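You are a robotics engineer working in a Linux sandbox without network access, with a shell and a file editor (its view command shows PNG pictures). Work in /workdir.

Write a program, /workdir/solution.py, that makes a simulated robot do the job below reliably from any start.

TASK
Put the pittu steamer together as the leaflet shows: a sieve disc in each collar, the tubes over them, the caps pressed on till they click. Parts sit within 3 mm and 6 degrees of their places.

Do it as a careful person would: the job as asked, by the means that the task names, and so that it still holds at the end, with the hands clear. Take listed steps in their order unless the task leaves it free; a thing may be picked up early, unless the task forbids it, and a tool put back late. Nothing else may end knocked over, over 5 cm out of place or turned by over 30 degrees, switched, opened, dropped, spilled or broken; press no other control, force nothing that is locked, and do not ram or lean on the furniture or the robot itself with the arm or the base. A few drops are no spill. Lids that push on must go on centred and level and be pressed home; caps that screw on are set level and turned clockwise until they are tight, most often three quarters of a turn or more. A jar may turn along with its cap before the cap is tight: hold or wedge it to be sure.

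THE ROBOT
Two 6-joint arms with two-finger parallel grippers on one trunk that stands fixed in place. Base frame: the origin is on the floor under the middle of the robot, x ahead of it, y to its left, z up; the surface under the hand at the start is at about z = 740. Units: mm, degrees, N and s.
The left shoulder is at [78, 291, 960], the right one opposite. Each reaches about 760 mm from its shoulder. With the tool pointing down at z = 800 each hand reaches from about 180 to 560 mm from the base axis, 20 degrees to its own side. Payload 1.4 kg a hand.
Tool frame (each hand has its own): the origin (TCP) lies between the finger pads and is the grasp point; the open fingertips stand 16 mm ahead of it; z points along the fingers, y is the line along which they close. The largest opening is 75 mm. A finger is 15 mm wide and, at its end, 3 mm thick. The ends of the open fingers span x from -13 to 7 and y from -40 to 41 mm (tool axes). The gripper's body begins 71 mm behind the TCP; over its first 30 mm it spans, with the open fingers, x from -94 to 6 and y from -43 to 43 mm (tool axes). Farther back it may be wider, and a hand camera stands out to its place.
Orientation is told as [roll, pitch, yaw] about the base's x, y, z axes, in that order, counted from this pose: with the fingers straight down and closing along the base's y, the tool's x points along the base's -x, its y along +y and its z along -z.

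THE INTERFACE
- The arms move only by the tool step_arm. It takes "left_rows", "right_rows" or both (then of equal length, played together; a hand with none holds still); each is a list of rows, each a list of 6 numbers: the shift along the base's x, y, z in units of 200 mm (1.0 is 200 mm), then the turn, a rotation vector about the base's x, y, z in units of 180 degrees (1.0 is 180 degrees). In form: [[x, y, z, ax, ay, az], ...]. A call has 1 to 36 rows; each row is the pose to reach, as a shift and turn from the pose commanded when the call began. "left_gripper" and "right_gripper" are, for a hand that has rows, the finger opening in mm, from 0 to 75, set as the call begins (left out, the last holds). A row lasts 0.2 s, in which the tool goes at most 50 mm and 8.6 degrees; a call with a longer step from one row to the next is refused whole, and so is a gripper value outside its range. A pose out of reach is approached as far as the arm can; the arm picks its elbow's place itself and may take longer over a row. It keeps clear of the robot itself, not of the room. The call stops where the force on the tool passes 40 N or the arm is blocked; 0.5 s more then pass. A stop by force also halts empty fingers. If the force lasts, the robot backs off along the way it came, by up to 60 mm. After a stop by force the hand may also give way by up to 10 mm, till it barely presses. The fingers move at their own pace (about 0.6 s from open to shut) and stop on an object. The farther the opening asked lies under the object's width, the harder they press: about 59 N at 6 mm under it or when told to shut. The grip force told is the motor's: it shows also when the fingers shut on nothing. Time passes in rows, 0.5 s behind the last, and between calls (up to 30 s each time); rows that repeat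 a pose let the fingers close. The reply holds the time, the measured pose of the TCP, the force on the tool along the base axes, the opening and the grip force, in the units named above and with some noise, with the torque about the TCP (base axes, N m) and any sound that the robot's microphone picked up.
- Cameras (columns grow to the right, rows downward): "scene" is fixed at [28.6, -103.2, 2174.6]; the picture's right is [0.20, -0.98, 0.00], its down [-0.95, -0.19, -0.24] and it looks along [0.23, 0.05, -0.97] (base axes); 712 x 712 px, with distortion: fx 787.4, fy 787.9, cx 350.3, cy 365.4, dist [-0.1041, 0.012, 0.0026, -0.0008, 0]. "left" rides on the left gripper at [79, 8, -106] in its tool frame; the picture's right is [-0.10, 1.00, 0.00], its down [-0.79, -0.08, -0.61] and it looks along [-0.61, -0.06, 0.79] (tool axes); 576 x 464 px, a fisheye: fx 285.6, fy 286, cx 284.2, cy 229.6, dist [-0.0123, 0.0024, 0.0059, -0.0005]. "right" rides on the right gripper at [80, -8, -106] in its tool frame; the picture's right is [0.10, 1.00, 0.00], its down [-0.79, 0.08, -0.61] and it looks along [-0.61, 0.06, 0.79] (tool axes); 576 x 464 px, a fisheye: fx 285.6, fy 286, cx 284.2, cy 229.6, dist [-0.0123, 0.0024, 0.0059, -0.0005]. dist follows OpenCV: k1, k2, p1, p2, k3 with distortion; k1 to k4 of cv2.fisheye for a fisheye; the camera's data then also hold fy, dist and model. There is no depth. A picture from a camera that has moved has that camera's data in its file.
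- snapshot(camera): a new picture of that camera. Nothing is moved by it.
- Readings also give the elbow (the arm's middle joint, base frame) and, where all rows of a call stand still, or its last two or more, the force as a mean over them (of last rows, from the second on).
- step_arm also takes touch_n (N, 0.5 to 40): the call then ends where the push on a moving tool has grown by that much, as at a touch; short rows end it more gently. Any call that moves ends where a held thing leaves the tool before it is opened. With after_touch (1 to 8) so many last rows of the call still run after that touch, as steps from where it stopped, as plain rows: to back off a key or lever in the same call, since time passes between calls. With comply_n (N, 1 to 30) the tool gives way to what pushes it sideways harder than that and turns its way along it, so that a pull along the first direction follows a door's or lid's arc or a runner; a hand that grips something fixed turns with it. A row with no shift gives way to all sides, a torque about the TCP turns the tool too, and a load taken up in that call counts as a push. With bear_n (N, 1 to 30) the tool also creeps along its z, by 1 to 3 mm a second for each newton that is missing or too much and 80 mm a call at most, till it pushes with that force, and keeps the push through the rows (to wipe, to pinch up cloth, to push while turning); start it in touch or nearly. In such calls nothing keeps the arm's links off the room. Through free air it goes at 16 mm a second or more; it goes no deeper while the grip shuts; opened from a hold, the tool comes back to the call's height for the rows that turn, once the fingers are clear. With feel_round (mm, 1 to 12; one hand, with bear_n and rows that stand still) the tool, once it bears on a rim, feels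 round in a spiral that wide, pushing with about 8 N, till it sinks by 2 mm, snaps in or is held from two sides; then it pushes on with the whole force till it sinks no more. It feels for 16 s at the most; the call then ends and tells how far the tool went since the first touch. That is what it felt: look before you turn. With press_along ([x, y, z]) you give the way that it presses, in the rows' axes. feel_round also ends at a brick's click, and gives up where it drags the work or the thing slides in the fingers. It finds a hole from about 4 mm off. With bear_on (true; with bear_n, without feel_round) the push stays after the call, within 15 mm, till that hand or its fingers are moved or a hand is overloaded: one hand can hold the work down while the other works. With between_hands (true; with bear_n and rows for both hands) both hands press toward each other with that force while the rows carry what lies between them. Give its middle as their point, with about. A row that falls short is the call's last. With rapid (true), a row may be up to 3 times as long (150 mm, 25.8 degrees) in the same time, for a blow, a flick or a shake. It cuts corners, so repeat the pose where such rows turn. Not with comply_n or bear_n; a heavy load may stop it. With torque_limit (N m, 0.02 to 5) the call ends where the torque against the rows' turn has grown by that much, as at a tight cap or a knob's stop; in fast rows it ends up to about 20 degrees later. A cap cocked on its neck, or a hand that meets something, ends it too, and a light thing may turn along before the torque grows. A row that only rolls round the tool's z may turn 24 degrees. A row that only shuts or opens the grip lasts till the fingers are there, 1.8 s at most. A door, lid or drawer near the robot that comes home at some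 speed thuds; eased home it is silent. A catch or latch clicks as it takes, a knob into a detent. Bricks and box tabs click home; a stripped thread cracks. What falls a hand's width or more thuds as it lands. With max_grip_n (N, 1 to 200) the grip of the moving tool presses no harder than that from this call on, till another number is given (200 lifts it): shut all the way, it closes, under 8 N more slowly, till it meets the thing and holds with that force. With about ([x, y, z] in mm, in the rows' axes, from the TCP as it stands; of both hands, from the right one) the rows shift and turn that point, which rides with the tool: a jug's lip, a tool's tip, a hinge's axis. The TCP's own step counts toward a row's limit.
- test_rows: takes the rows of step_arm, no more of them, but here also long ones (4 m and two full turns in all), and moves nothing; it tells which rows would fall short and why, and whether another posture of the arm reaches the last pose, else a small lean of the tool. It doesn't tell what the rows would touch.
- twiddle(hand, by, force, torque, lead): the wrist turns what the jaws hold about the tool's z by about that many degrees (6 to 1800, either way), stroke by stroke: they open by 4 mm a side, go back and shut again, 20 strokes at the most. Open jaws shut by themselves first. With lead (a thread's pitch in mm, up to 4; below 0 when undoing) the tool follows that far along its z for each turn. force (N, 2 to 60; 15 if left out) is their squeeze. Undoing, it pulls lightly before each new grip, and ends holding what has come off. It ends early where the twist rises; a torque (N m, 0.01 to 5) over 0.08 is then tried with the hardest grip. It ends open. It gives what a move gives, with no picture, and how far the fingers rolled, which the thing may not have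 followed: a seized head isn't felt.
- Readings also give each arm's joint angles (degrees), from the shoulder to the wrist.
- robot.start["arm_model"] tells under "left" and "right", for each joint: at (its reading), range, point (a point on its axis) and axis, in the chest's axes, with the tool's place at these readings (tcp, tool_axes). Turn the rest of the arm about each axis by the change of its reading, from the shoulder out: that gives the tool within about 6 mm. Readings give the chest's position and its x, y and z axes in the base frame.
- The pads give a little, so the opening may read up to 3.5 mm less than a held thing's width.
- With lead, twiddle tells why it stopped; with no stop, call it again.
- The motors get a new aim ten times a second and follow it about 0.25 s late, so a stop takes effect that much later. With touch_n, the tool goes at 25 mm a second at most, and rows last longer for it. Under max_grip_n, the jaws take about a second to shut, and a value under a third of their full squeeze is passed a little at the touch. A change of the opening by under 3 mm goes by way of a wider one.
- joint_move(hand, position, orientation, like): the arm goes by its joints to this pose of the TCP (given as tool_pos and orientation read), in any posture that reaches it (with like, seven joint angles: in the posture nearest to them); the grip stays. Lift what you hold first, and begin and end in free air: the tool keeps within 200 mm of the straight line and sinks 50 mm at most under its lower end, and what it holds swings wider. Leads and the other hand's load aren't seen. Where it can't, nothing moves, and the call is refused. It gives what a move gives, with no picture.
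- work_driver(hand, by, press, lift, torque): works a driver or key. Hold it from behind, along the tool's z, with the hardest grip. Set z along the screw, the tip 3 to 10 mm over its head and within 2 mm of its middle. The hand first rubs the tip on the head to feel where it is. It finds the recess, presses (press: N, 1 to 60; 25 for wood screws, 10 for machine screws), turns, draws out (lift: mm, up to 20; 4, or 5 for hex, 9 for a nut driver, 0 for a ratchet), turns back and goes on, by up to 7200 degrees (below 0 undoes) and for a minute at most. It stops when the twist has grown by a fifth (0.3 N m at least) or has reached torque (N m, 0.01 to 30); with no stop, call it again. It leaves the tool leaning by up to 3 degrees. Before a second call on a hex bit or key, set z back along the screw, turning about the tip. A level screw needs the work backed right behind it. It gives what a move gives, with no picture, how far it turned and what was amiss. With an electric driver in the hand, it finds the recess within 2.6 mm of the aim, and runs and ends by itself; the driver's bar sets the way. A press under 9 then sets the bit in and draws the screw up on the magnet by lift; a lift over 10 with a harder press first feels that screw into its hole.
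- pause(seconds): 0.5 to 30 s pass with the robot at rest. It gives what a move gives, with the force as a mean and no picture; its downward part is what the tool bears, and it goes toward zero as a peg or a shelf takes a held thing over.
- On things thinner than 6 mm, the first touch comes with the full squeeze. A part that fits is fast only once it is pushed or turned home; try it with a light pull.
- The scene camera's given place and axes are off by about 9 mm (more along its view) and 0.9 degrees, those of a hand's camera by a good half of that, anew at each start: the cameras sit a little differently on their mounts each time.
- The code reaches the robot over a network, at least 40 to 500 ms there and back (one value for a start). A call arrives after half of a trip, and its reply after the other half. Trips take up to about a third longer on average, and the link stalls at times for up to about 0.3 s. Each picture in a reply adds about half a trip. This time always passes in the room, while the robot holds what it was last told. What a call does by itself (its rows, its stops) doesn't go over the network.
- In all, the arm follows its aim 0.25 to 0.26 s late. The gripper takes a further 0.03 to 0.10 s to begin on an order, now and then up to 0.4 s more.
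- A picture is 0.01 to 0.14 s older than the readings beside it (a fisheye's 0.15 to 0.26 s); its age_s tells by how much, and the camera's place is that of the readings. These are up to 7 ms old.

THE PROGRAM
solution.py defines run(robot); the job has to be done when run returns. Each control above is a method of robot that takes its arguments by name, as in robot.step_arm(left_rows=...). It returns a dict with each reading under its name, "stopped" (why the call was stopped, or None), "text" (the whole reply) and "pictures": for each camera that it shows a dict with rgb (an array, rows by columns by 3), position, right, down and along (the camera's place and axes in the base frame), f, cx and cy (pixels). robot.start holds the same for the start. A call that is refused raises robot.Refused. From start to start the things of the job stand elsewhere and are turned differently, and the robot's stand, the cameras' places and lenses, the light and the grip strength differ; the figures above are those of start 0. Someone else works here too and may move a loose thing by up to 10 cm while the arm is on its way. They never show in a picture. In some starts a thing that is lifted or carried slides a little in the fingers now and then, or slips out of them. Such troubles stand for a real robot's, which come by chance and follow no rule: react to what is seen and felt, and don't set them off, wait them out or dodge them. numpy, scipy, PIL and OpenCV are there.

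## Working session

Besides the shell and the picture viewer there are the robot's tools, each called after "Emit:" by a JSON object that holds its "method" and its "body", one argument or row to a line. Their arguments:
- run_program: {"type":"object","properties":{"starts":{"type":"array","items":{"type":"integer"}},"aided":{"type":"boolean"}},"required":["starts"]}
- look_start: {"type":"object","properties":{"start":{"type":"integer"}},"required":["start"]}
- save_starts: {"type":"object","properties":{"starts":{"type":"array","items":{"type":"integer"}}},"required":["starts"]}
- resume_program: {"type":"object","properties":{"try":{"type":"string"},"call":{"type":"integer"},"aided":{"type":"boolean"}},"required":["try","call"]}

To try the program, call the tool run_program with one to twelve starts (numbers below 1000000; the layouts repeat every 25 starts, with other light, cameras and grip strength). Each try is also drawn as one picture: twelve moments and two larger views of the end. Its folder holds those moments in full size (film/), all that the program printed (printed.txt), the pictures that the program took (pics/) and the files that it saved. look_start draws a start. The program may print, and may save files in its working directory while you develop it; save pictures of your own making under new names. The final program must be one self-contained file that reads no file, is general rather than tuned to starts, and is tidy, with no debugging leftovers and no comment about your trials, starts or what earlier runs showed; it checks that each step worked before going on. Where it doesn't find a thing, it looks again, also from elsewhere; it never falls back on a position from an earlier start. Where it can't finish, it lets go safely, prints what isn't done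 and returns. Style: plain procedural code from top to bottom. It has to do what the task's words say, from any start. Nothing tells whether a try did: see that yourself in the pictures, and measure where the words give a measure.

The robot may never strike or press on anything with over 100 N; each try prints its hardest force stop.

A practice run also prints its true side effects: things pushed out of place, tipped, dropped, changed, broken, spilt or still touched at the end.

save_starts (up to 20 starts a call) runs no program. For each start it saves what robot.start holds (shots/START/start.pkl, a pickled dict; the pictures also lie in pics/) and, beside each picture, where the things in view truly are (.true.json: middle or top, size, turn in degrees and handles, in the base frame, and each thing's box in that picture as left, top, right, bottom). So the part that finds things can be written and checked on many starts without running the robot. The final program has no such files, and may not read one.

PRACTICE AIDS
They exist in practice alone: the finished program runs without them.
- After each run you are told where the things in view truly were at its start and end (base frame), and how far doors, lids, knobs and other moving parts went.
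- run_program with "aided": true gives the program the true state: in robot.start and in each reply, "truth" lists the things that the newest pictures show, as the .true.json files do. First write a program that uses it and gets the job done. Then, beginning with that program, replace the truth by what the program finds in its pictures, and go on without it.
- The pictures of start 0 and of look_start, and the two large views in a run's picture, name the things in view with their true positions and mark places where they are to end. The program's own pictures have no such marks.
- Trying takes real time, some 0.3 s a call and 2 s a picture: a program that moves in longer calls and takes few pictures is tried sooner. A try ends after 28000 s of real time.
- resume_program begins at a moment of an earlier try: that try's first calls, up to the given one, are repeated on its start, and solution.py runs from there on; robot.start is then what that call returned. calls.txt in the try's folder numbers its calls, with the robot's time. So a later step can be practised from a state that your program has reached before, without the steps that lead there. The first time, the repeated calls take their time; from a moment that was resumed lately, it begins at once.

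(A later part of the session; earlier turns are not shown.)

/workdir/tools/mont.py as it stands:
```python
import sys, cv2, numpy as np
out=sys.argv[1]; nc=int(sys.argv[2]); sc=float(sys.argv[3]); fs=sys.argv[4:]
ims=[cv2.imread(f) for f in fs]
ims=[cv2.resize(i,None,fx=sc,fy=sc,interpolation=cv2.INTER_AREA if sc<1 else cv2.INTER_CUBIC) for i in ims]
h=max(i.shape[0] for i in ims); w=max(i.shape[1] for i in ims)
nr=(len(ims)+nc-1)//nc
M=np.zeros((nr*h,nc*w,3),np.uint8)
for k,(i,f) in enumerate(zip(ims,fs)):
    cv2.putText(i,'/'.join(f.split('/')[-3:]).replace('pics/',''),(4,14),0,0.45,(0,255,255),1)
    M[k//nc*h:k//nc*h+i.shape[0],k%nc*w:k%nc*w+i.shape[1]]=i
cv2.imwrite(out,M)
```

View /workdir/view/a.png

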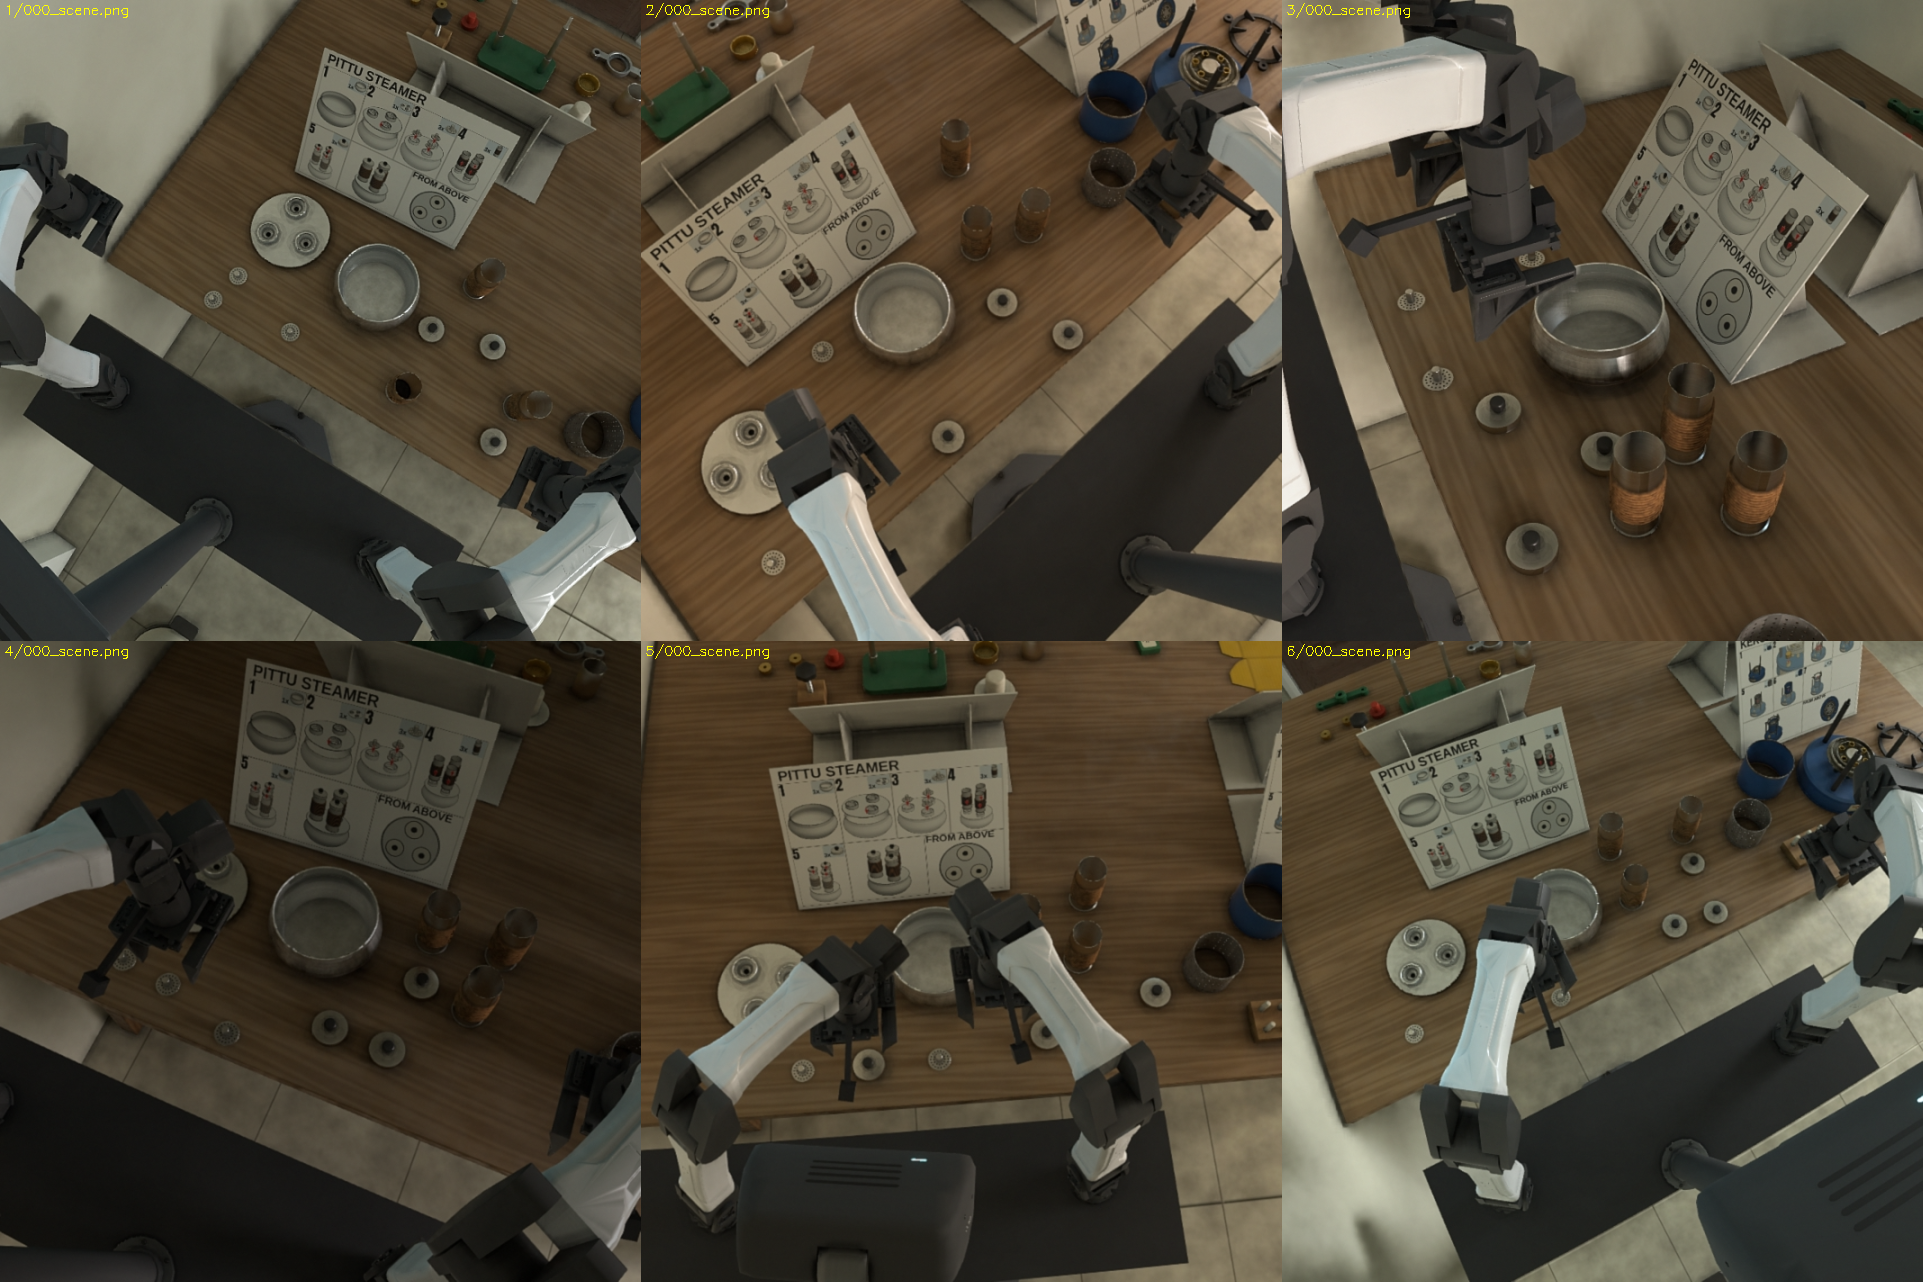

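View /workdir/view/b.png

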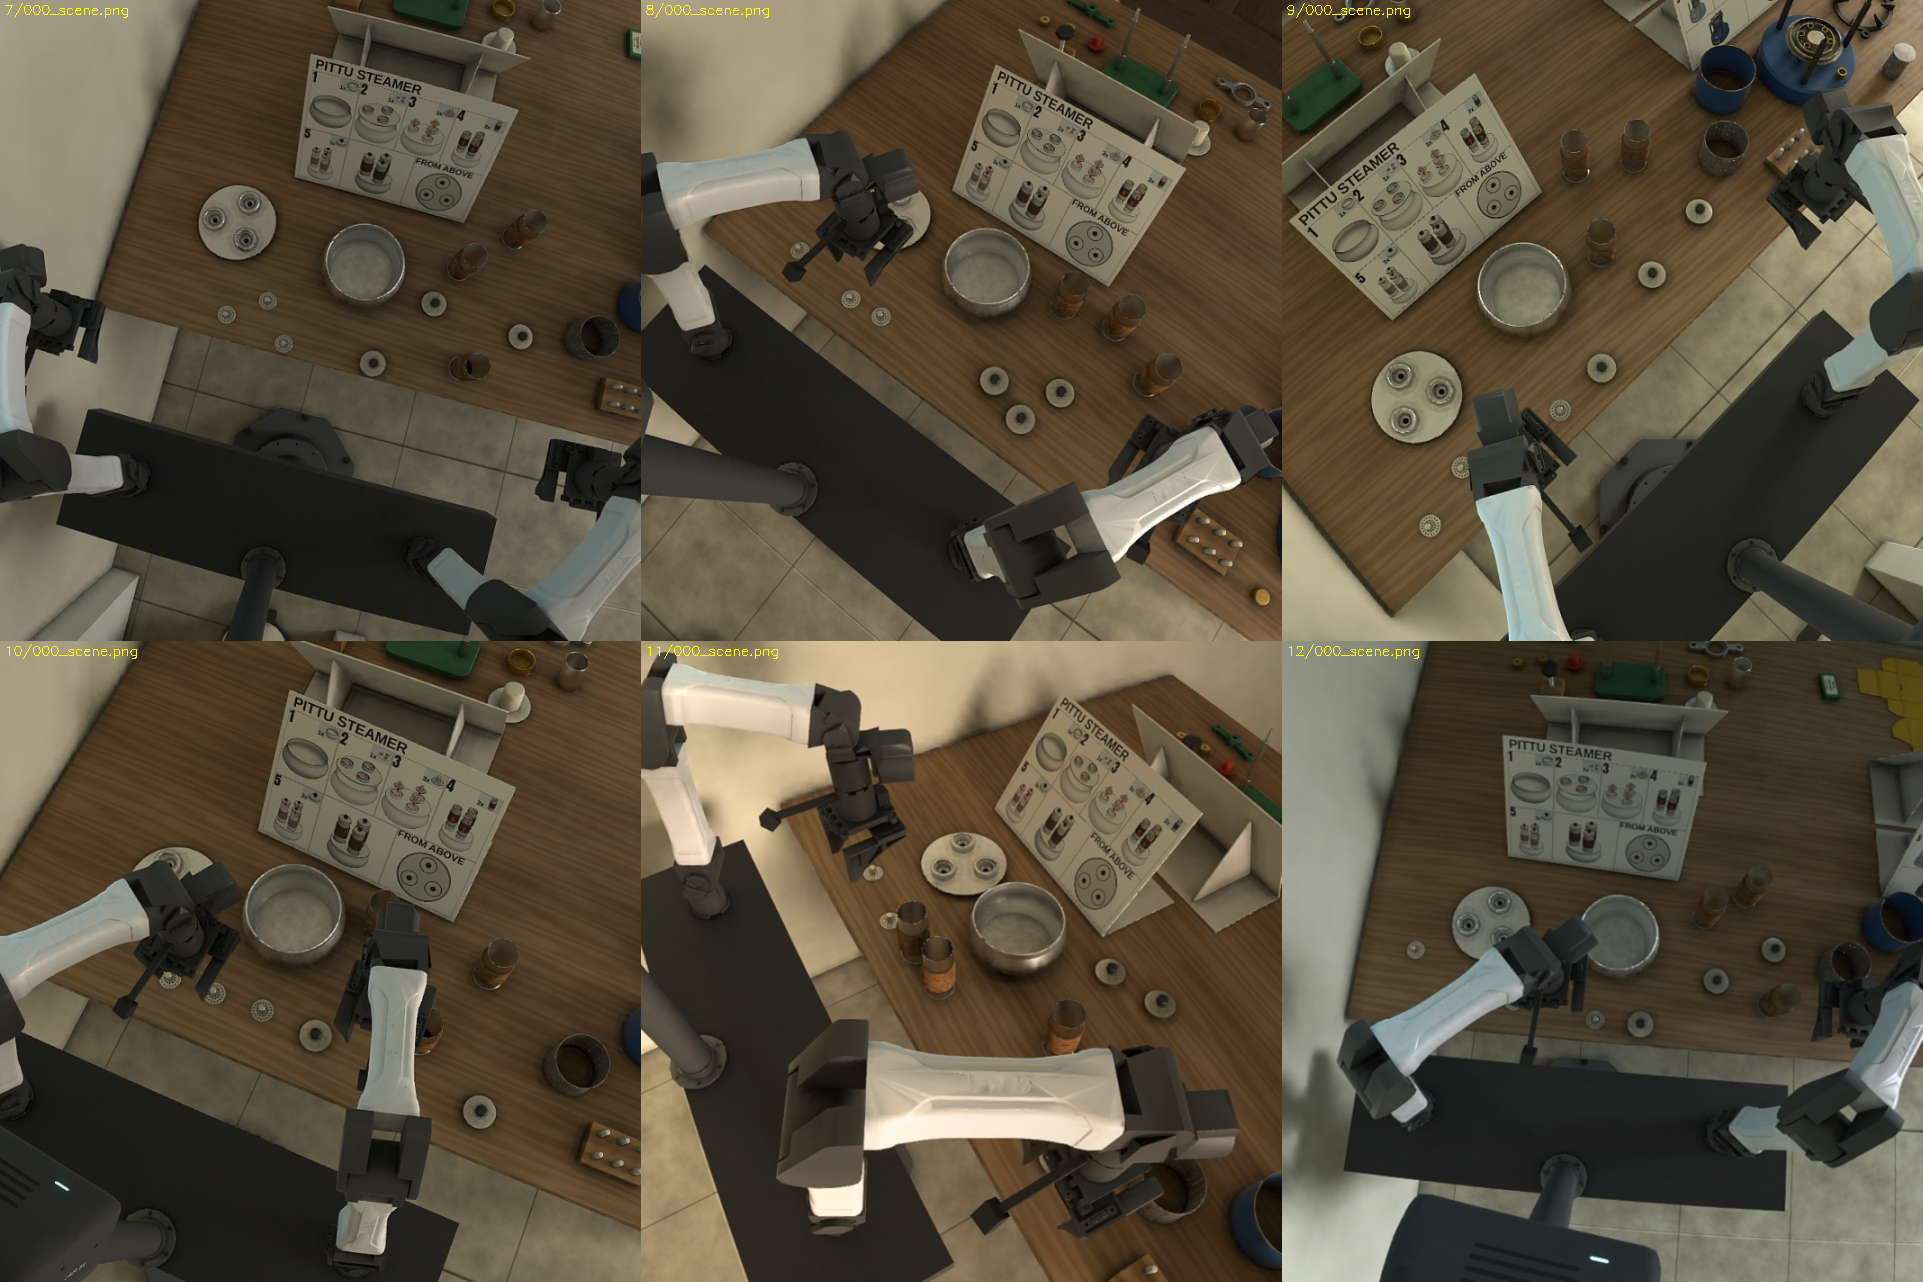

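```bash
cd /workdir; python3 - <<'E'
import pickle,json,glob,cv2,numpy as np
for s in range(40):
    S=pickle.load(open(f'shots/{s}/start.pkl','rb'))
    th={}
    for c in ['scene','left','right']:
        for t in json.load(open(f'shots/{s}/pics/000_{c}.true.json'))['things']:
            th[(t['name'],tuple(t['centre']))]=t
    o={}
    for (n,c),t in th.items(): o.setdefault(n,[]).append((int(c[0]),int(c[1])))
    sz={t['name']:t['size'] for t in th.values()}
    p=S['pictures']['scene']
    print(s,'L',S['left_tool_pos'],'R',S['right_tool_pos'],'cam',p['position'],p['f'],p['rgb'].shape, 'chest',S['chest position'], set(t['foot_top_z'][0] for t in th.values()))
    print('    ',{k.split()[-1]:v for k,v in sorted(o.items())})
    if s%8==0: print(sz)
im=cv2.imread('shots/4/pics/000_scene.png')[10:290,250:570]
im=np.clip(im*2.0,0,255).astype(np.uint8)
cv2.imwrite('view/a.png',cv2.resize(im,None,fx=4,fy=4,interpolation=cv2.INTER_CUBIC))
E
```

```text
0 L [299.9, 146.3, 979.9] R [318.6, -105.1, 978.6] cam [  28.6 -103.2 2174.6] 787.4 (712, 712, 3) chest [0.1, -0.1, 960.1] {740.0}
     {'disc': [(317, -1), (370, 428), (278, 225)], 'pot': [(484, 94)], 'tube': [(506, -122), (536, -407), (396, -238)], 'lid': [(617, 360)], 'cap': [(287, -294), (367, -120), (403, -366)]}
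{'steamer pot': [191.0, 191.0, 82.0], 'three-collar lid': [184.0, 184.0, 26.0], 'sieve disc': [41.0, 41.0, 22.0], 'steaming tube': [60.0, 60.0, 125.0], 'tube cap': [59.0, 59.0, 31.0]}
1 L [271.6, 457.7, 975.3] R [259.4, -468.0, 973.5] cam [ 215.   -90.4 1834. ] 557.7 (712, 712, 3) chest [0.1, 0.1, 960.0] {746.0, 740.0}
     {'disc': [(331, 266), (357, 77), (407, 248)], 'pot': [(533, -38)], 'tube': [(469, -432), (664, -230), (368, -194)], 'wick': [(360, -674), (400, -674), (360, -710), (400, -710)], 'lid': [(562, 203)], 'cap': [(523, -188), (558, -324), (376, -421)], 'sleeve': [(495, -595)]}
2 L [305.8, 255.3, 977.0] R [296.1, -401.3, 972.8] cam [ 193.3  180.9 1858.5] 669.9 (712, 712, 3) chest [-0.1, 0.0, 959.9] {746.0, 740.0}
     {'disc': [(376, 355), (358, 463), (600, 164)], 'pot': [(543, 6)], 'tube': [(570, -198), (527, -304), (739, -294)], 'wick': [(360, -574), (400, -574), (360, -610), (400, -610)], 'lid': [(521, 387)], 'cap': [(322, 92), (446, -155), (316, -205)], 'sleeve': [(495, -495)]}
3 L [317.4, 95.6, 981.8] R [309.1, -145.5, 984.4] cam [ 174.2 -695.9 1496.5] 829.9 (712, 712, 3) chest [-0.1, -0.2, 960.1] {740.0}
     {'leaflet': [(734, 14)], 'disc': [(295, 159), (283, -8), (495, 169)], 'pot': [(504, -51)], 'tube': [(520, -250), (421, -309), (535, -366)], 'lid': [(481, 332)], 'cap': [(335, -103), (427, -220), (298, -298)]}
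4 L [310.7, 122.0, 977.8] R [270.9, -447.2, 997.0] cam [  84.3 -199.2 1732.1] 730.3 (712, 712, 3) chest [0.1, -0.1, 959.8] {746.0, 740.0}
     {'disc': [(314, 67), (353, 196), (363, 288)], 'pot': [(541, -10)], 'tube': [(603, -183), (619, -304), (503, -282)], 'wick': [(360, -624), (400, -624), (360, -660), (400, -660)], 'lid': [(537, 237)], 'cap': [(516, -193), (385, -84), (386, -181)], 'sleeve': [(495, -545)]}
5 L [271.3, 50.4, 981.0] R [291.5, -163.1, 1021.8] cam [ -58.5  -84.8 2131.2] 868.0 (712, 712, 3) chest [-0.0, -0.0, 960.0] {740.0}
     {'disc': [(310, -67), (308, 184), (424, 85)], 'pot': [(495, -75)], 'tube': [(615, -376), (486, -347), (547, -244)], 'lid': [(472, 253)], 'cap': [(308, 62), (340, -267), (404, -483)]}
6 L [318.8, 99.7, 978.8] R [255.8, -474.2, 1008.7] cam [ 105.9  114.7 1802. ] 537.1 (712, 712, 3) chest [0.0, 0.1, 960.0] {746.0, 740.0}
     {'disc': [(369, 58), (431, 156), (442, 382)], 'pot': [(540, -28)], 'tube': [(649, -213), (608, -400), (507, -198)], 'wick': [(410, -624), (410, -660), (450, -624), (450, -660), (410, -696)], 'lid': [(595, 292)], 'cap': [(385, -357), (399, -252), (521, -376)]}
7 L [267.6, 448.6, 977.3] R [252.1, -470.5, 1014.8] cam [ 336.6   -7.5 1886.1] 552.5 (712, 712, 3) chest [0.2, 0.1, 959.9] {746.0, 740.0}
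     {'disc': [(492, 148), (406, 86), (437, 231)], 'pot': [(618, -44)], 'tube': [(681, -266), (791, -380), (454, -322)], 'wick': [(460, -674), (460, -710), (500, -674), (500, -710), (460, -746)], 'lid': [(654, 267)], 'cap': [(413, -121), (582, -225), (559, -440)]}
8 L [304.0, 130.7, 978.8] R [266.4, -450.3, 973.1] cam [  94.1 -248.3 1781.1] 584.7 (712, 712, 3) chest [-0.1, 0.1, 960.0] {746.0, 740.0}
     {'disc': [(306, 195), (327, 366), (314, 118)], 'pot': [(512, -11)], 'tube': [(565, -180), (590, -294), (528, -409)], 'wick': [(310, -624), (350, -624), (310, -660), (350, -660)], 'lid': [(515, 257)], 'cap': [(310, -242), (342, -155), (401, -276)], 'sleeve': [(445, -545)]}
{'steamer pot': [191.0, 191.0, 82.0], 'three-collar lid': [184.0, 184.0, 26.0], 'sieve disc': [41.0, 41.0, 22.0], 'steaming tube': [60.0, 60.0, 125.0], 'tube cap': [59.0, 59.0, 31.0], 'stove wick': [10.0, 10.0, 56.0], 'wide pierced sleeve': [96.0, 96.0, 76.0]}
9 L [299.1, 146.2, 977.7] R [267.7, -461.7, 1017.9] cam [ 255.8   82.4 1873.7] 643.1 (712, 712, 3) chest [0.1, -0.1, 959.9] {746.0, 740.0}
     {'disc': [(388, 47), (442, 261), (403, 380)], 'pot': [(609, -66)], 'tube': [(566, -240), (744, -340), (673, -448)], 'wick': [(410, -674), (450, -674), (410, -710), (450, -710)], 'lid': [(608, 234)], 'cap': [(390, -70), (457, -282), (486, -459)], 'sleeve': [(545, -595)]}
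10 L [318.4, 96.1, 980.3] R [341.5, -204.0, 978.8] cam [  82.5 -228.1 2103.4] 868.0 (712, 712, 3) chest [0.1, 0.0, 960.1] {740.0}
     {'disc': [(376, 99), (371, 188), (381, 5)], 'pot': [(558, 19)], 'tube': [(605, -351), (610, -132), (440, -275)], 'lid': [(529, 258)], 'cap': [(373, -103), (482, -173), (359, -419)], 'sleeve': [(495, -545)]}
11 L [288.2, 164.4, 978.2] R [282.2, -433.6, 1004.0] cam [ 134.4 -491.1 1653.1] 638.6 (712, 712, 3) chest [-0.1, 0.0, 960.0] {746.0, 740.0}
     {'disc': [(360, 187), (383, 322), (428, 392)], 'pot': [(552, 19)], 'tube': [(370, 94), (497, -210), (373, 2)], 'wick': [(360, -574), (400, -574), (360, -610), (400, -610)], 'lid': [(565, 247)], 'cap': [(669, -133), (708, -234), (384, -370)], 'sleeve': [(495, -495)]}
12 L [264.8, 56.0, 978.5] R [240.4, -485.7, 976.2] cam [ 119.   -41.1 1857.1] 558.8 (712, 712, 3) chest [0.1, 0.0, 960.0] {746.0, 740.0}
     {'disc': [(278, -33), (304, 155), (405, 402)], 'pot': [(465, -69)], 'tube': [(544, -272), (606, -371), (344, -432)], 'wick': [(310, -674), (350, -674), (310, -710), (350, -710)], 'lid': [(484, 231)], 'cap': [(476, -438), (276, -135), (389, -303)], 'sleeve': [(445, -595)]}
13 L [254.5, 93.5, 1029.0] R [259.9, -465.7, 975.9] cam [ 152.7   29.1 1798.7] 600.8 (712, 712, 3) chest [0.1, 0.1, 960.0] {746.0, 740.0}
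     {'disc': [(629, -1), (406, 342), (376, 163)], 'pot': [(422, -32)], 'tube': [(505, -237), (617, -390), (402, -310)], 'wick': [(360, -674), (400, -674), (360, -710), (400, -710)], 'lid': [(565, 280)], 'cap': [(594, -86), (608, -288), (443, -404)], 'sleeve': [(495, -595)]}
14 L [268.1, 455.7, 975.0] R [254.8, -465.6, 976.6] cam [ 321.   -58.7 1879.2] 522.7 (712, 712, 3) chest [0.1, -0.0, 960.0] {746.0, 740.0}
     {'disc': [(437, -281), (494, 213), (473, 299)], 'pot': [(629, 14)], 'tube': [(639, -260), (775, -295), (528, -322)], 'wick': [(460, -624), (460, -660), (500, -624), (460, -696)], 'lid': [(652, 247)], 'cap': [(447, -20), (488, -171), (435, -363)], 'block': [(480, -660)]}
15 L [327.0, 225.6, 1027.7] R [291.2, -410.2, 975.9] cam [ 128.5  -49.  1827.2] 621.8 (712, 712, 3) chest [-0.0, -0.2, 960.0] {746.0, 740.0}
     {'disc': [(468, 221), (403, 449), (350, 197)], 'pot': [(541, 59)], 'tube': [(614, -133), (551, -234), (510, -124)], 'wick': [(360, -574), (400, -574), (360, -610), (400, -610)], 'lid': [(575, 404)], 'cap': [(334, -14), (352, -114), (435, -237)], 'sleeve': [(495, -495)]}
16 L [271.8, 42.3, 979.1] R [317.4, -236.0, 1008.6] cam [  64.7 -295.1 2166. ] 767.2 (712, 712, 3) chest [-0.1, 0.0, 960.0] {740.0}
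     {'disc': [(372, 273), (343, 63), (356, -48)], 'pot': [(502, -120)], 'tube': [(360, -475), (535, -534), (307, -136)], 'lid': [(533, 116)], 'cap': [(551, -296), (341, -354), (258, -462)]}
{'steamer pot': [191.0, 191.0, 82.0], 'three-collar lid': [184.0, 184.0, 26.0], 'sieve disc': [41.0, 41.0, 22.0], 'steaming tube': [60.0, 60.0, 125.0], 'tube cap': [59.0, 59.0, 31.0]}
17 L [301.5, 145.1, 1009.2] R [255.3, -469.3, 1025.1] cam [ 249.9  240.8 1757.2] 669.8 (712, 712, 3) chest [0.1, -0.2, 960.1] {746.0, 740.0}
     {'disc': [(442, 216), (334, 237), (429, 312)], 'pot': [(489, -82)], 'tube': [(515, -396), (649, -395), (321, -250)], 'wick': [(360, -724), (400, -724), (360, -760), (400, -760)], 'lid': [(577, 195)], 'cap': [(420, -305), (527, -309), (406, -418)], 'sleeve': [(495, -645)]}
18 L [262.7, 62.5, 980.6] R [229.8, -496.6, 975.7] cam [  53.2  -90.4 2132.6] 847.9 (712, 712, 3) chest [0.2, -0.1, 960.1] {746.0, 740.0}
     {'disc': [(396, -296), (398, 316), (486, 10)], 'pot': [(625, -85)], 'tube': [(520, -283), (762, -379), (577, -473)], 'wick': [(410, -724), (450, -724), (410, -760), (450, -760)], 'lid': [(581, 196)], 'cap': [(463, -88), (371, -84), (471, -424)], 'block': [(430, -760)]}
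19 L [272.9, 36.7, 1002.0] R [205.0, -516.3, 975.7] cam [ 269.7 -223.1 1838.1] 553.8 (712, 712, 3) chest [-0.0, -0.0, 960.0] {746.0, 740.0}
     {'disc': [(388, 22), (353, -99), (358, 203)], 'pot': [(553, -152)], 'tube': [(641, -312), (679, -428), (549, -455)], 'wick': [(360, -774), (400, -774), (360, -810), (400, -810)], 'lid': [(539, 113)], 'cap': [(331, -217), (486, -324), (371, -524)], 'sleeve': [(495, -695)]}
20 L [296.8, 151.9, 1011.2] R [264.1, -455.0, 1002.4] cam [ 275.4   96.9 1833.1] 586.1 (712, 712, 3) chest [0.2, -0.2, 960.0] {746.0, 740.0}
     {'disc': [(436, -5), (381, 376), (391, 108)], 'pot': [(597, 69)], 'tube': [(656, -209), (594, -99), (469, -336)], 'wick': [(410, -574), (410, -610), (450, -574), (410, -646), (450, -610)], 'lid': [(561, 332)], 'cap': [(591, -361), (534, -219), (422, -197)]}
21 L [330.4, 224.1, 977.1] R [283.7, -424.0, 970.3] cam [ 145.2  -12.  1822.4] 640.5 (712, 712, 3) chest [0.1, 0.0, 960.2] {746.0, 740.0}
     {'disc': [(323, 342), (347, -5), (406, 361)], 'pot': [(555, 62)], 'tube': [(609, -202), (754, -251), (473, -230)], 'wick': [(360, -574), (400, -574), (360, -610), (400, -610)], 'lid': [(555, 328)], 'cap': [(364, -168), (369, 193), (549, -88)], 'sleeve': [(495, -495)]}
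22 L [305.3, 143.1, 1001.8] R [252.6, -475.4, 975.7] cam [  60.2   99.1 2157.6] 778.3 (712, 712, 3) chest [-0.1, 0.1, 960.1] {746.0, 740.0}
     {'disc': [(425, 79), (384, -25), (404, 332)], 'pot': [(571, -41)], 'tube': [(636, -256), (807, -377), (534, -271)], 'wick': [(410, -674), (450, -674), (410, -710), (450, -710)], 'lid': [(583, 260)], 'cap': [(406, -176), (580, -372), (396, -313)], 'block': [(430, -710)]}
23 L [305.3, 138.2, 977.6] R [270.4, -447.8, 975.9] cam [ 194.3   60.7 1840.4] 621.9 (712, 712, 3) chest [-0.1, -0.1, 959.9] {746.0, 740.0}
     {'disc': [(321, -9), (329, 360), (304, 187)], 'pot': [(515, 66)], 'tube': [(523, -130), (620, -220), (323, -399)], 'wick': [(310, -574), (350, -574), (310, -610), (350, -610)], 'lid': [(513, 324)], 'cap': [(409, -123), (390, -253), (572, -344)], 'sleeve': [(445, -495)]}
24 L [302.1, 145.8, 978.4] R [255.0, -467.1, 996.4] cam [ 221.3   45.7 1877.2] 628.4 (712, 712, 3) chest [0.1, -0.0, 960.1] {746.0, 740.0}
     {'disc': [(352, 356), (605, 112), (406, -8)], 'pot': [(576, -57)], 'tube': [(505, -422), (730, -357), (584, -324)], 'wick': [(360, -624), (400, -624), (360, -660), (400, -660)], 'lid': [(556, 261)], 'cap': [(411, -334), (498, -226), (366, -132)], 'sleeve': [(495, -545)]}
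{'steamer pot': [191.0, 191.0, 82.0], 'three-collar lid': [184.0, 184.0, 26.0], 'sieve disc': [41.0, 41.0, 22.0], 'steaming tube': [60.0, 60.0, 125.0], 'tube cap': [59.0, 59.0, 31.0], 'stove wick': [10.0, 10.0, 56.0], 'wide pierced sleeve': [96.0, 96.0, 76.0]}
25 L [286.1, 171.3, 999.6] R [271.8, -447.5, 976.1] cam [ 194.7   47.7 1859.4] 575.9 (712, 712, 3) chest [-0.0, -0.1, 960.0] {746.0, 740.0}
     {'disc': [(317, -1), (370, 428), (279, 225)], 'pot': [(484, 94)], 'tube': [(506, -122), (536, -408), (396, -238)], 'wick': [(310, -624), (350, -624), (310, -660), (350, -660)], 'lid': [(617, 360)], 'cap': [(287, -294), (367, -120), (403, -366)], 'sleeve': [(445, -545)]}
26 L [270.3, 459.2, 978.1] R [253.5, -467.2, 974.6] cam [ 103.4   21.1 1810.1] 544.2 (712, 712, 3) chest [0.1, 0.3, 960.1] {746.0, 740.0}
     {'disc': [(331, 266), (357, 77), (407, 248)], 'pot': [(533, -38)], 'tube': [(469, -432), (664, -230), (368, -194)], 'wick': [(360, -674), (400, -674), (360, -710), (400, -710)], 'lid': [(562, 203)], 'cap': [(523, -188), (558, -324), (376, -421)], 'sleeve': [(495, -595)]}
27 L [307.9, 252.9, 976.9] R [296.1, -401.2, 972.2] cam [ 220.   247.  1852.7] 697.1 (712, 712, 3) chest [-0.0, 0.1, 960.1] {746.0, 740.0}
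     {'disc': [(376, 355), (358, 463), (600, 164)], 'pot': [(543, 6)], 'tube': [(570, -198), (527, -304), (739, -294)], 'wick': [(360, -574), (400, -574), (360, -610), (400, -610)], 'lid': [(521, 387)], 'cap': [(322, 92), (446, -155), (316, -205)], 'sleeve': [(495, -495)]}
28 L [314.3, 116.4, 979.9] R [304.5, -141.5, 978.7] cam [ -47.8 -762.4 1237.5] 575.1 (712, 712, 3) chest [-0.0, 0.0, 960.0] {740.0}
     {'disc': [(295, 159), (283, -8), (495, 169)], 'pot': [(504, -51)], 'tube': [(520, -250), (421, -309), (535, -366)], 'lid': [(481, 332)], 'cap': [(335, -103), (427, -220), (298, -298)]}
29 L [298.9, 140.9, 978.7] R [267.0, -447.7, 974.1] cam [  -5.1 -327.9 2057.2] 768.5 (712, 712, 3) chest [0.1, 0.0, 960.1] {746.0, 740.0}
     {'disc': [(314, 67), (353, 196), (363, 288)], 'pot': [(541, -10)], 'tube': [(603, -183), (619, -304), (503, -282)], 'wick': [(360, -624), (400, -624), (360, -660), (400, -660)], 'lid': [(537, 237)], 'cap': [(516, -193), (385, -84), (386, -181)], 'sleeve': [(495, -545)]}
30 L [261.9, 67.0, 981.7] R [236.6, -490.3, 977.0] cam [ 150.  -251.6 1809.7] 678.4 (712, 712, 3) chest [0.0, 0.1, 959.9] {746.0, 740.0}
     {'disc': [(310, -67), (308, 184), (424, 85)], 'pot': [(495, -76)], 'tube': [(615, -376), (485, -347), (547, -244)], 'wick': [(310, -674), (350, -674), (310, -710), (350, -710)], 'lid': [(472, 253)], 'cap': [(308, 61), (340, -267), (404, -483)], 'sleeve': [(445, -595)]}
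31 L [269.7, 448.4, 974.1] R [253.9, -477.2, 974.8] cam [ 124.5  179.  1799.3] 570.3 (712, 712, 3) chest [-0.0, -0.1, 959.9] {746.0, 740.0}
     {'disc': [(369, 58), (431, 156), (442, 382)], 'pot': [(540, -28)], 'tube': [(649, -213), (608, -400), (507, -198)], 'wick': [(410, -624), (410, -660), (450, -624), (450, -660), (410, -696)], 'lid': [(595, 292)], 'cap': [(385, -357), (399, -252), (521, -376)]}
32 L [268.1, 447.7, 999.0] R [253.9, -472.7, 974.4] cam [ 332.2  -98.4 1882.2] 514.2 (712, 712, 3) chest [-0.1, -0.1, 960.1] {746.0, 740.0}
     {'disc': [(492, 148), (406, 86), (437, 231)], 'pot': [(618, -44)], 'tube': [(681, -266), (791, -380), (454, -321)], 'wick': [(460, -674), (460, -710), (500, -674), (500, -710)], 'lid': [(654, 267)], 'cap': [(413, -121), (582, -225), (560, -440)], 'block': [(480, -710)]}
{'steamer pot': [191.0, 191.0, 82.0], 'three-collar lid': [184.0, 184.0, 26.0], 'sieve disc': [41.0, 41.0, 22.0], 'steaming tube': [60.0, 60.0, 125.0], 'tube cap': [59.0, 59.0, 31.0], 'stove wick': [10.0, 10.0, 56.0], 'wick block': [108.0, 74.0, 26.0]}
33 L [302.1, 144.0, 1014.0] R [271.1, -451.2, 1007.1] cam [ 190.8 -352.7 1772. ] 623.7 (712, 712, 3) chest [0.2, -0.2, 959.7] {746.0, 740.0}
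     {'disc': [(306, 195), (327, 366), (314, 118)], 'pot': [(512, -11)], 'tube': [(565, -180), (590, -294), (528, -409)], 'wick': [(310, -624), (350, -624), (310, -660), (350, -660)], 'lid': [(515, 257)], 'cap': [(310, -242), (342, -155), (401, -276)], 'sleeve': [(445, -545)]}
34 L [296.4, 153.2, 1028.5] R [259.4, -458.2, 975.4] cam [ 298.1   19.4 1888.3] 594.4 (712, 712, 3) chest [-0.1, -0.1, 960.0] {746.0, 740.0}
     {'disc': [(388, 47), (442, 261), (403, 380)], 'pot': [(609, -66)], 'tube': [(566, -240), (744, -340), (673, -448)], 'wick': [(410, -674), (450, -674), (410, -710), (450, -710)], 'lid': [(608, 234)], 'cap': [(390, -70), (457, -282), (486, -459)], 'sleeve': [(545, -595)]}
35 L [303.6, 145.0, 978.5] R [248.2, -473.1, 975.9] cam [ 172.5 -289.9 1748.1] 629.7 (712, 712, 3) chest [0.2, -0.0, 960.0] {746.0, 740.0}
     {'disc': [(376, 100), (370, 188), (381, 5)], 'pot': [(558, 19)], 'tube': [(605, -351), (610, -132), (440, -274)], 'wick': [(360, -624), (400, -624), (360, -660), (400, -660)], 'lid': [(529, 258)], 'cap': [(373, -102), (482, -173), (359, -418)], 'sleeve': [(495, -545)]}
36 L [297.0, 145.6, 1014.1] R [278.8, -436.3, 976.3] cam [  42.   134.2 2132.8] 743.5 (712, 712, 3) chest [0.1, 0.1, 959.9] {746.0, 740.0}
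     {'disc': [(360, 187), (384, 322), (428, 392)], 'pot': [(552, 18)], 'tube': [(370, 93), (497, -210), (373, 2)], 'wick': [(360, -574), (400, -574), (360, -610), (400, -610)], 'lid': [(565, 246)], 'cap': [(669, -133), (707, -235), (384, -370)], 'sleeve': [(495, -495)]}
37 L [261.6, 69.9, 978.1] R [241.1, -484.6, 975.0] cam [  18.5   37.3 1825.8] 554.9 (712, 712, 3) chest [-0.1, 0.1, 960.1] {746.0, 740.0}
     {'disc': [(278, -33), (304, 156), (405, 402)], 'pot': [(465, -68)], 'tube': [(544, -272), (606, -371), (345, -432)], 'wick': [(310, -674), (350, -674), (310, -710), (350, -710)], 'lid': [(484, 231)], 'cap': [(476, -438), (276, -135), (389, -303)], 'sleeve': [(445, -595)]}
38 L [302.6, 139.6, 978.9] R [259.5, -464.2, 1005.0] cam [  63.7   21.9 2139. ] 768.7 (712, 712, 3) chest [0.1, -0.1, 960.0] {746.0, 740.0}
     {'disc': [(629, -1), (406, 342), (377, 163)], 'pot': [(422, -32)], 'tube': [(505, -237), (617, -390), (402, -310)], 'wick': [(360, -674), (400, -674), (360, -710), (400, -710)], 'lid': [(566, 280)], 'cap': [(594, -86), (608, -288), (442, -404)], 'sleeve': [(495, -595)]}
39 L [266.8, 456.3, 974.9] R [256.9, -472.0, 976.1] cam [ 329.3   46.7 1882.8] 518.9 (712, 712, 3) chest [0.1, -0.0, 960.0] {746.0, 740.0}
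     {'disc': [(437, -281), (494, 213), (473, 299)], 'pot': [(629, 14)], 'tube': [(639, -260), (775, -295), (528, -322)], 'wick': [(460, -624), (460, -660), (500, -624), (460, -696)], 'lid': [(652, 247)], 'cap': [(447, -20), (488, -171), (435, -363)], 'block': [(480, -660)]}
```

View /workdir/view/a.png

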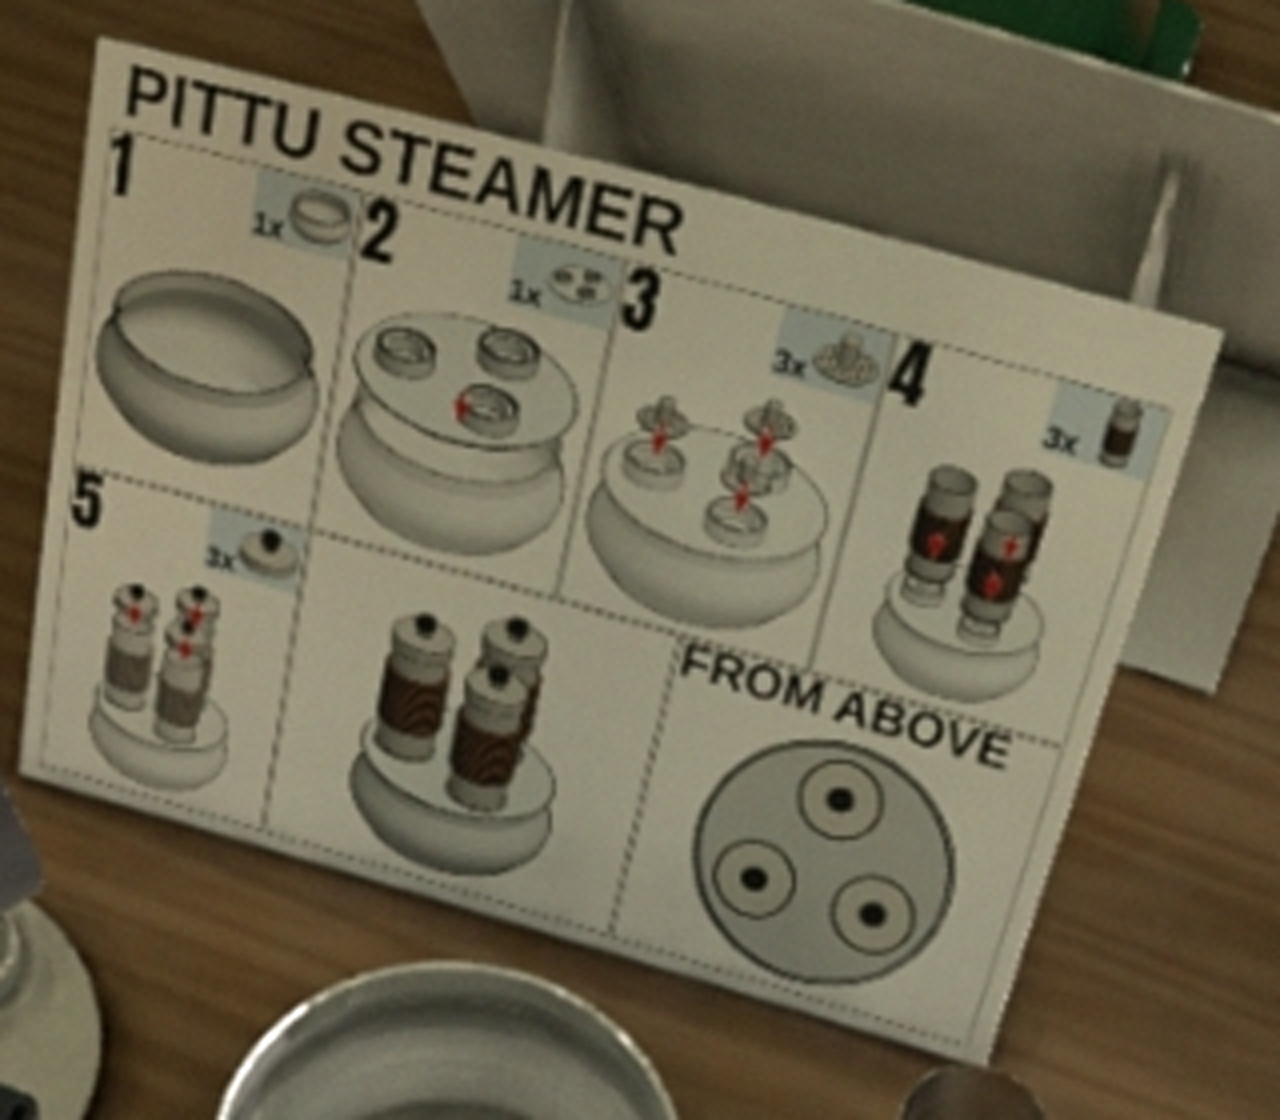

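```bash
cd /workdir; cat > tools/kin.py <<'E'
import numpy as np, pickle
from scipy.spatial.transform import Rotation as Rot
def rot(axis,deg):
    a=np.array(axis,float); return Rot.from_rotvec(a/np.linalg.norm(a)*np.radians(deg)).as_matrix()
def fk_model(m,q):
    R=np.eye(3); t=np.zeros(3); pts=[]; axes=[]
    for i in range(7):
        if i==2: continue
        p=np.array(m['point'][i]); a=np.array(m['axis'][i])
        pts.append(R@p+t); axes.append(R@a)
        Ri=rot(a,q[i]-m['at'][i])
        t=R@(p-Ri@p)+t; R=R@Ri
    return R@np.array(m['tcp'])+t, R@np.array(m['tool_axes']).T, np.array(pts), np.array(axes)
if __name__=='__main__':
    np.set_printoptions(precision=3,suppress=True)
    for s in [0,1,7]:
        S=pickle.load(open(f'shots/{s}/start.pkl','rb'))
        for h in ['left','right']:
            m=S['arm_model'][h]
            p,R,pts,ax=fk_model(m,[0,0,0,90,90,90,0])
            print(s,h,m['at'],S[h+'_orientation']); print(p); print(R); print(np.c_[pts,ax])
E
python3 tools/kin.py
```

```text
0 left [27.97, 10.4, 0.0, 93.2, 75.66, 89.02, 27.67] [-1.2, -0.2, -0.3]
[280.948 299.964  83.626]
[[-1. -0. -0.]
 [-0.  1. -0.]
 [ 0.  0. -1.]]
[[ 60.    300.    -40.9     0.      0.     -1.   ]
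 [ 80.041 299.999  -0.     -0.      1.      0.   ]
 [ 80.065 299.961 264.042  -0.      1.     -0.   ]
 [325.001 299.927 324.019  -0.      1.     -0.   ]
 [364.531 300.025 250.002   1.      0.     -0.   ]
 [324.988 300.028 214.705   0.      0.      1.   ]]
0 right [33.15, 18.53, 0.0, 83.07, 77.37, 90.64, 32.06] [0.0, -1.2, 1.1]
[ 281.039 -300.041   83.747]
[[-1.  0.  0.]
 [ 0.  1.  0.]
 [-0.  0. -1.]]
[[  60.    -300.     -40.9      0.       0.       1.   ]
 [  79.997 -299.922   -0.       0.       1.       0.   ]
 [  80.005 -300.014  263.988    0.       1.      -0.   ]
 [ 324.959 -300.024  323.968    0.       1.      -0.   ]
 [ 364.519 -299.971  250.045   -1.       0.      -0.   ]
 [ 325.024 -299.998  214.747    0.       0.      -1.   ]]
1 left [-31.9, 6.33, 0.0, 98.97, 74.79, 89.7, -31.05] [-0.3, -0.1, 0.9]
[281.03  299.999  83.757]
[[-1. -0. -0.]
 [-0.  1.  0.]
 [ 0. -0. -1.]]
[[ 60.    300.    -40.9     0.      0.     -1.   ]
 [ 79.981 299.931   0.     -0.      1.      0.   ]
 [ 79.98  299.95  264.009  -0.      1.      0.   ]
 [325.042 299.978 324.001  -0.      1.      0.   ]
 [364.505 299.987 249.963   1.      0.     -0.   ]
 [325.023 300.046 214.7     0.     -0.      1.   ]]
1 right [-34.85, 5.84, 0.0, 100.02, 74.83, 89.83, -34.0] [0.5, 0.5, -0.8]
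[ 280.971 -299.99    83.72 ]
[[-1. -0. -0.]
 [-0.  1. -0.]
 [-0. -0. -1.]]
[[  60.    -300.     -40.9      0.       0.       1.   ]
 [  79.973 -299.984    0.      -0.       1.       0.   ]
 [  79.993 -299.913  263.972   -0.       1.       0.   ]
 [ 324.966 -299.997  324.005   -0.       1.       0.   ]
 [ 364.503 -300.019  249.976   -1.      -0.      -0.   ]
 [ 325.004 -300.017  214.698   -0.      -0.      -1.   ]]
7 left [-30.65, 6.32, 0.0, 98.89, 76.89, 89.98, -29.98] [-1.1, 1.8, 0.7]
[280.981 299.983  83.732]
[[-1. -0. -0.]
 [-0.  1.  0.]
 [ 0.  0. -1.]]
[[ 60.    300.    -40.9     0.      0.     -1.   ]
 [ 79.997 300.007   0.     -0.      1.      0.   ]
 [ 79.987 299.992 264.003  -0.      1.     -0.   ]
 [324.991 300.051 323.983  -0.      1.     -0.   ]
 [364.534 299.979 249.982   1.      0.     -0.   ]
 [325.    299.991 214.71    0.     -0.      1.   ]]
7 right [-35.56, 5.0, 0.0, 91.6, 83.79, 90.71, -34.67] [-0.4, 0.7, -0.9]
[ 280.945 -300.017   83.686]
[[-1.  0. -0.]
 [ 0.  1.  0.]
 [ 0.  0. -1.]]
[[  60.    -300.     -40.9      0.       0.       1.   ]
 [  80.006 -299.957    0.       0.       1.       0.   ]
 [  80.002 -299.982  264.004    0.       1.      -0.   ]
 [ 324.981 -299.943  323.959    0.       1.      -0.   ]
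 [ 364.475 -299.974  250.026   -1.       0.       0.   ]
 [ 324.993 -300.028  214.653   -0.       0.      -1.   ]]
```

Emit:
{"method": "look_start", "body": {
  "start": 28
}}

```text
t: 0.0
left_tool_pos: [314.3, 116.4, 979.9]
left_orientation: [-0.5, -0.9, -0.6]
left_ft_force: [0.7, -0.7, 0.7]
left_wrist_torque: [-0.01, 0.0, 0.04]
left_gripper_width: 74.9
left_grip_force: 0.1
left_joint angles: [31.7, 16.3, 0.0, 85.8, 76.9, 90.0, 31.1]
left_elbow: [137.8, 250.7, 1214.6]
right_tool_pos: [304.5, -141.5, 978.7]
right_orientation: [0.2, -1.0, 0.7]
right_ft_force: [0.2, -0.3, -1.1]
right_wrist_torque: [0.0, -0.03, -0.01]
right_gripper_width: 75.3
right_grip_force: 0.0
right_joint angles: [29.0, 11.5, 0.0, 92.0, 75.5, 90.3, 28.3]
right_elbow: [121.8, -265.8, 1219.4]
chest position: [-0.0, 0.0, 960.0]
chest axes: [[1.0, 0.0004, 0.0], [-0.0004, 1.0, 0.0], [0.0, 0.0, 1.0]]
pictures: runs/003_start28/pics/000_scene.png, runs/003_start28/pics/000_right.png, runs/003_start28/pics/000_left.png
```

```bash
cd /workdir; python3 tools/mont.py view/a.png 2 1.4 runs/003_start28/pics/000_scene.png shots/28/pics/000_scene.png shots/28/pics/000_right.png shots/28/pics/000_left.png
```

```text
(no output)
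```

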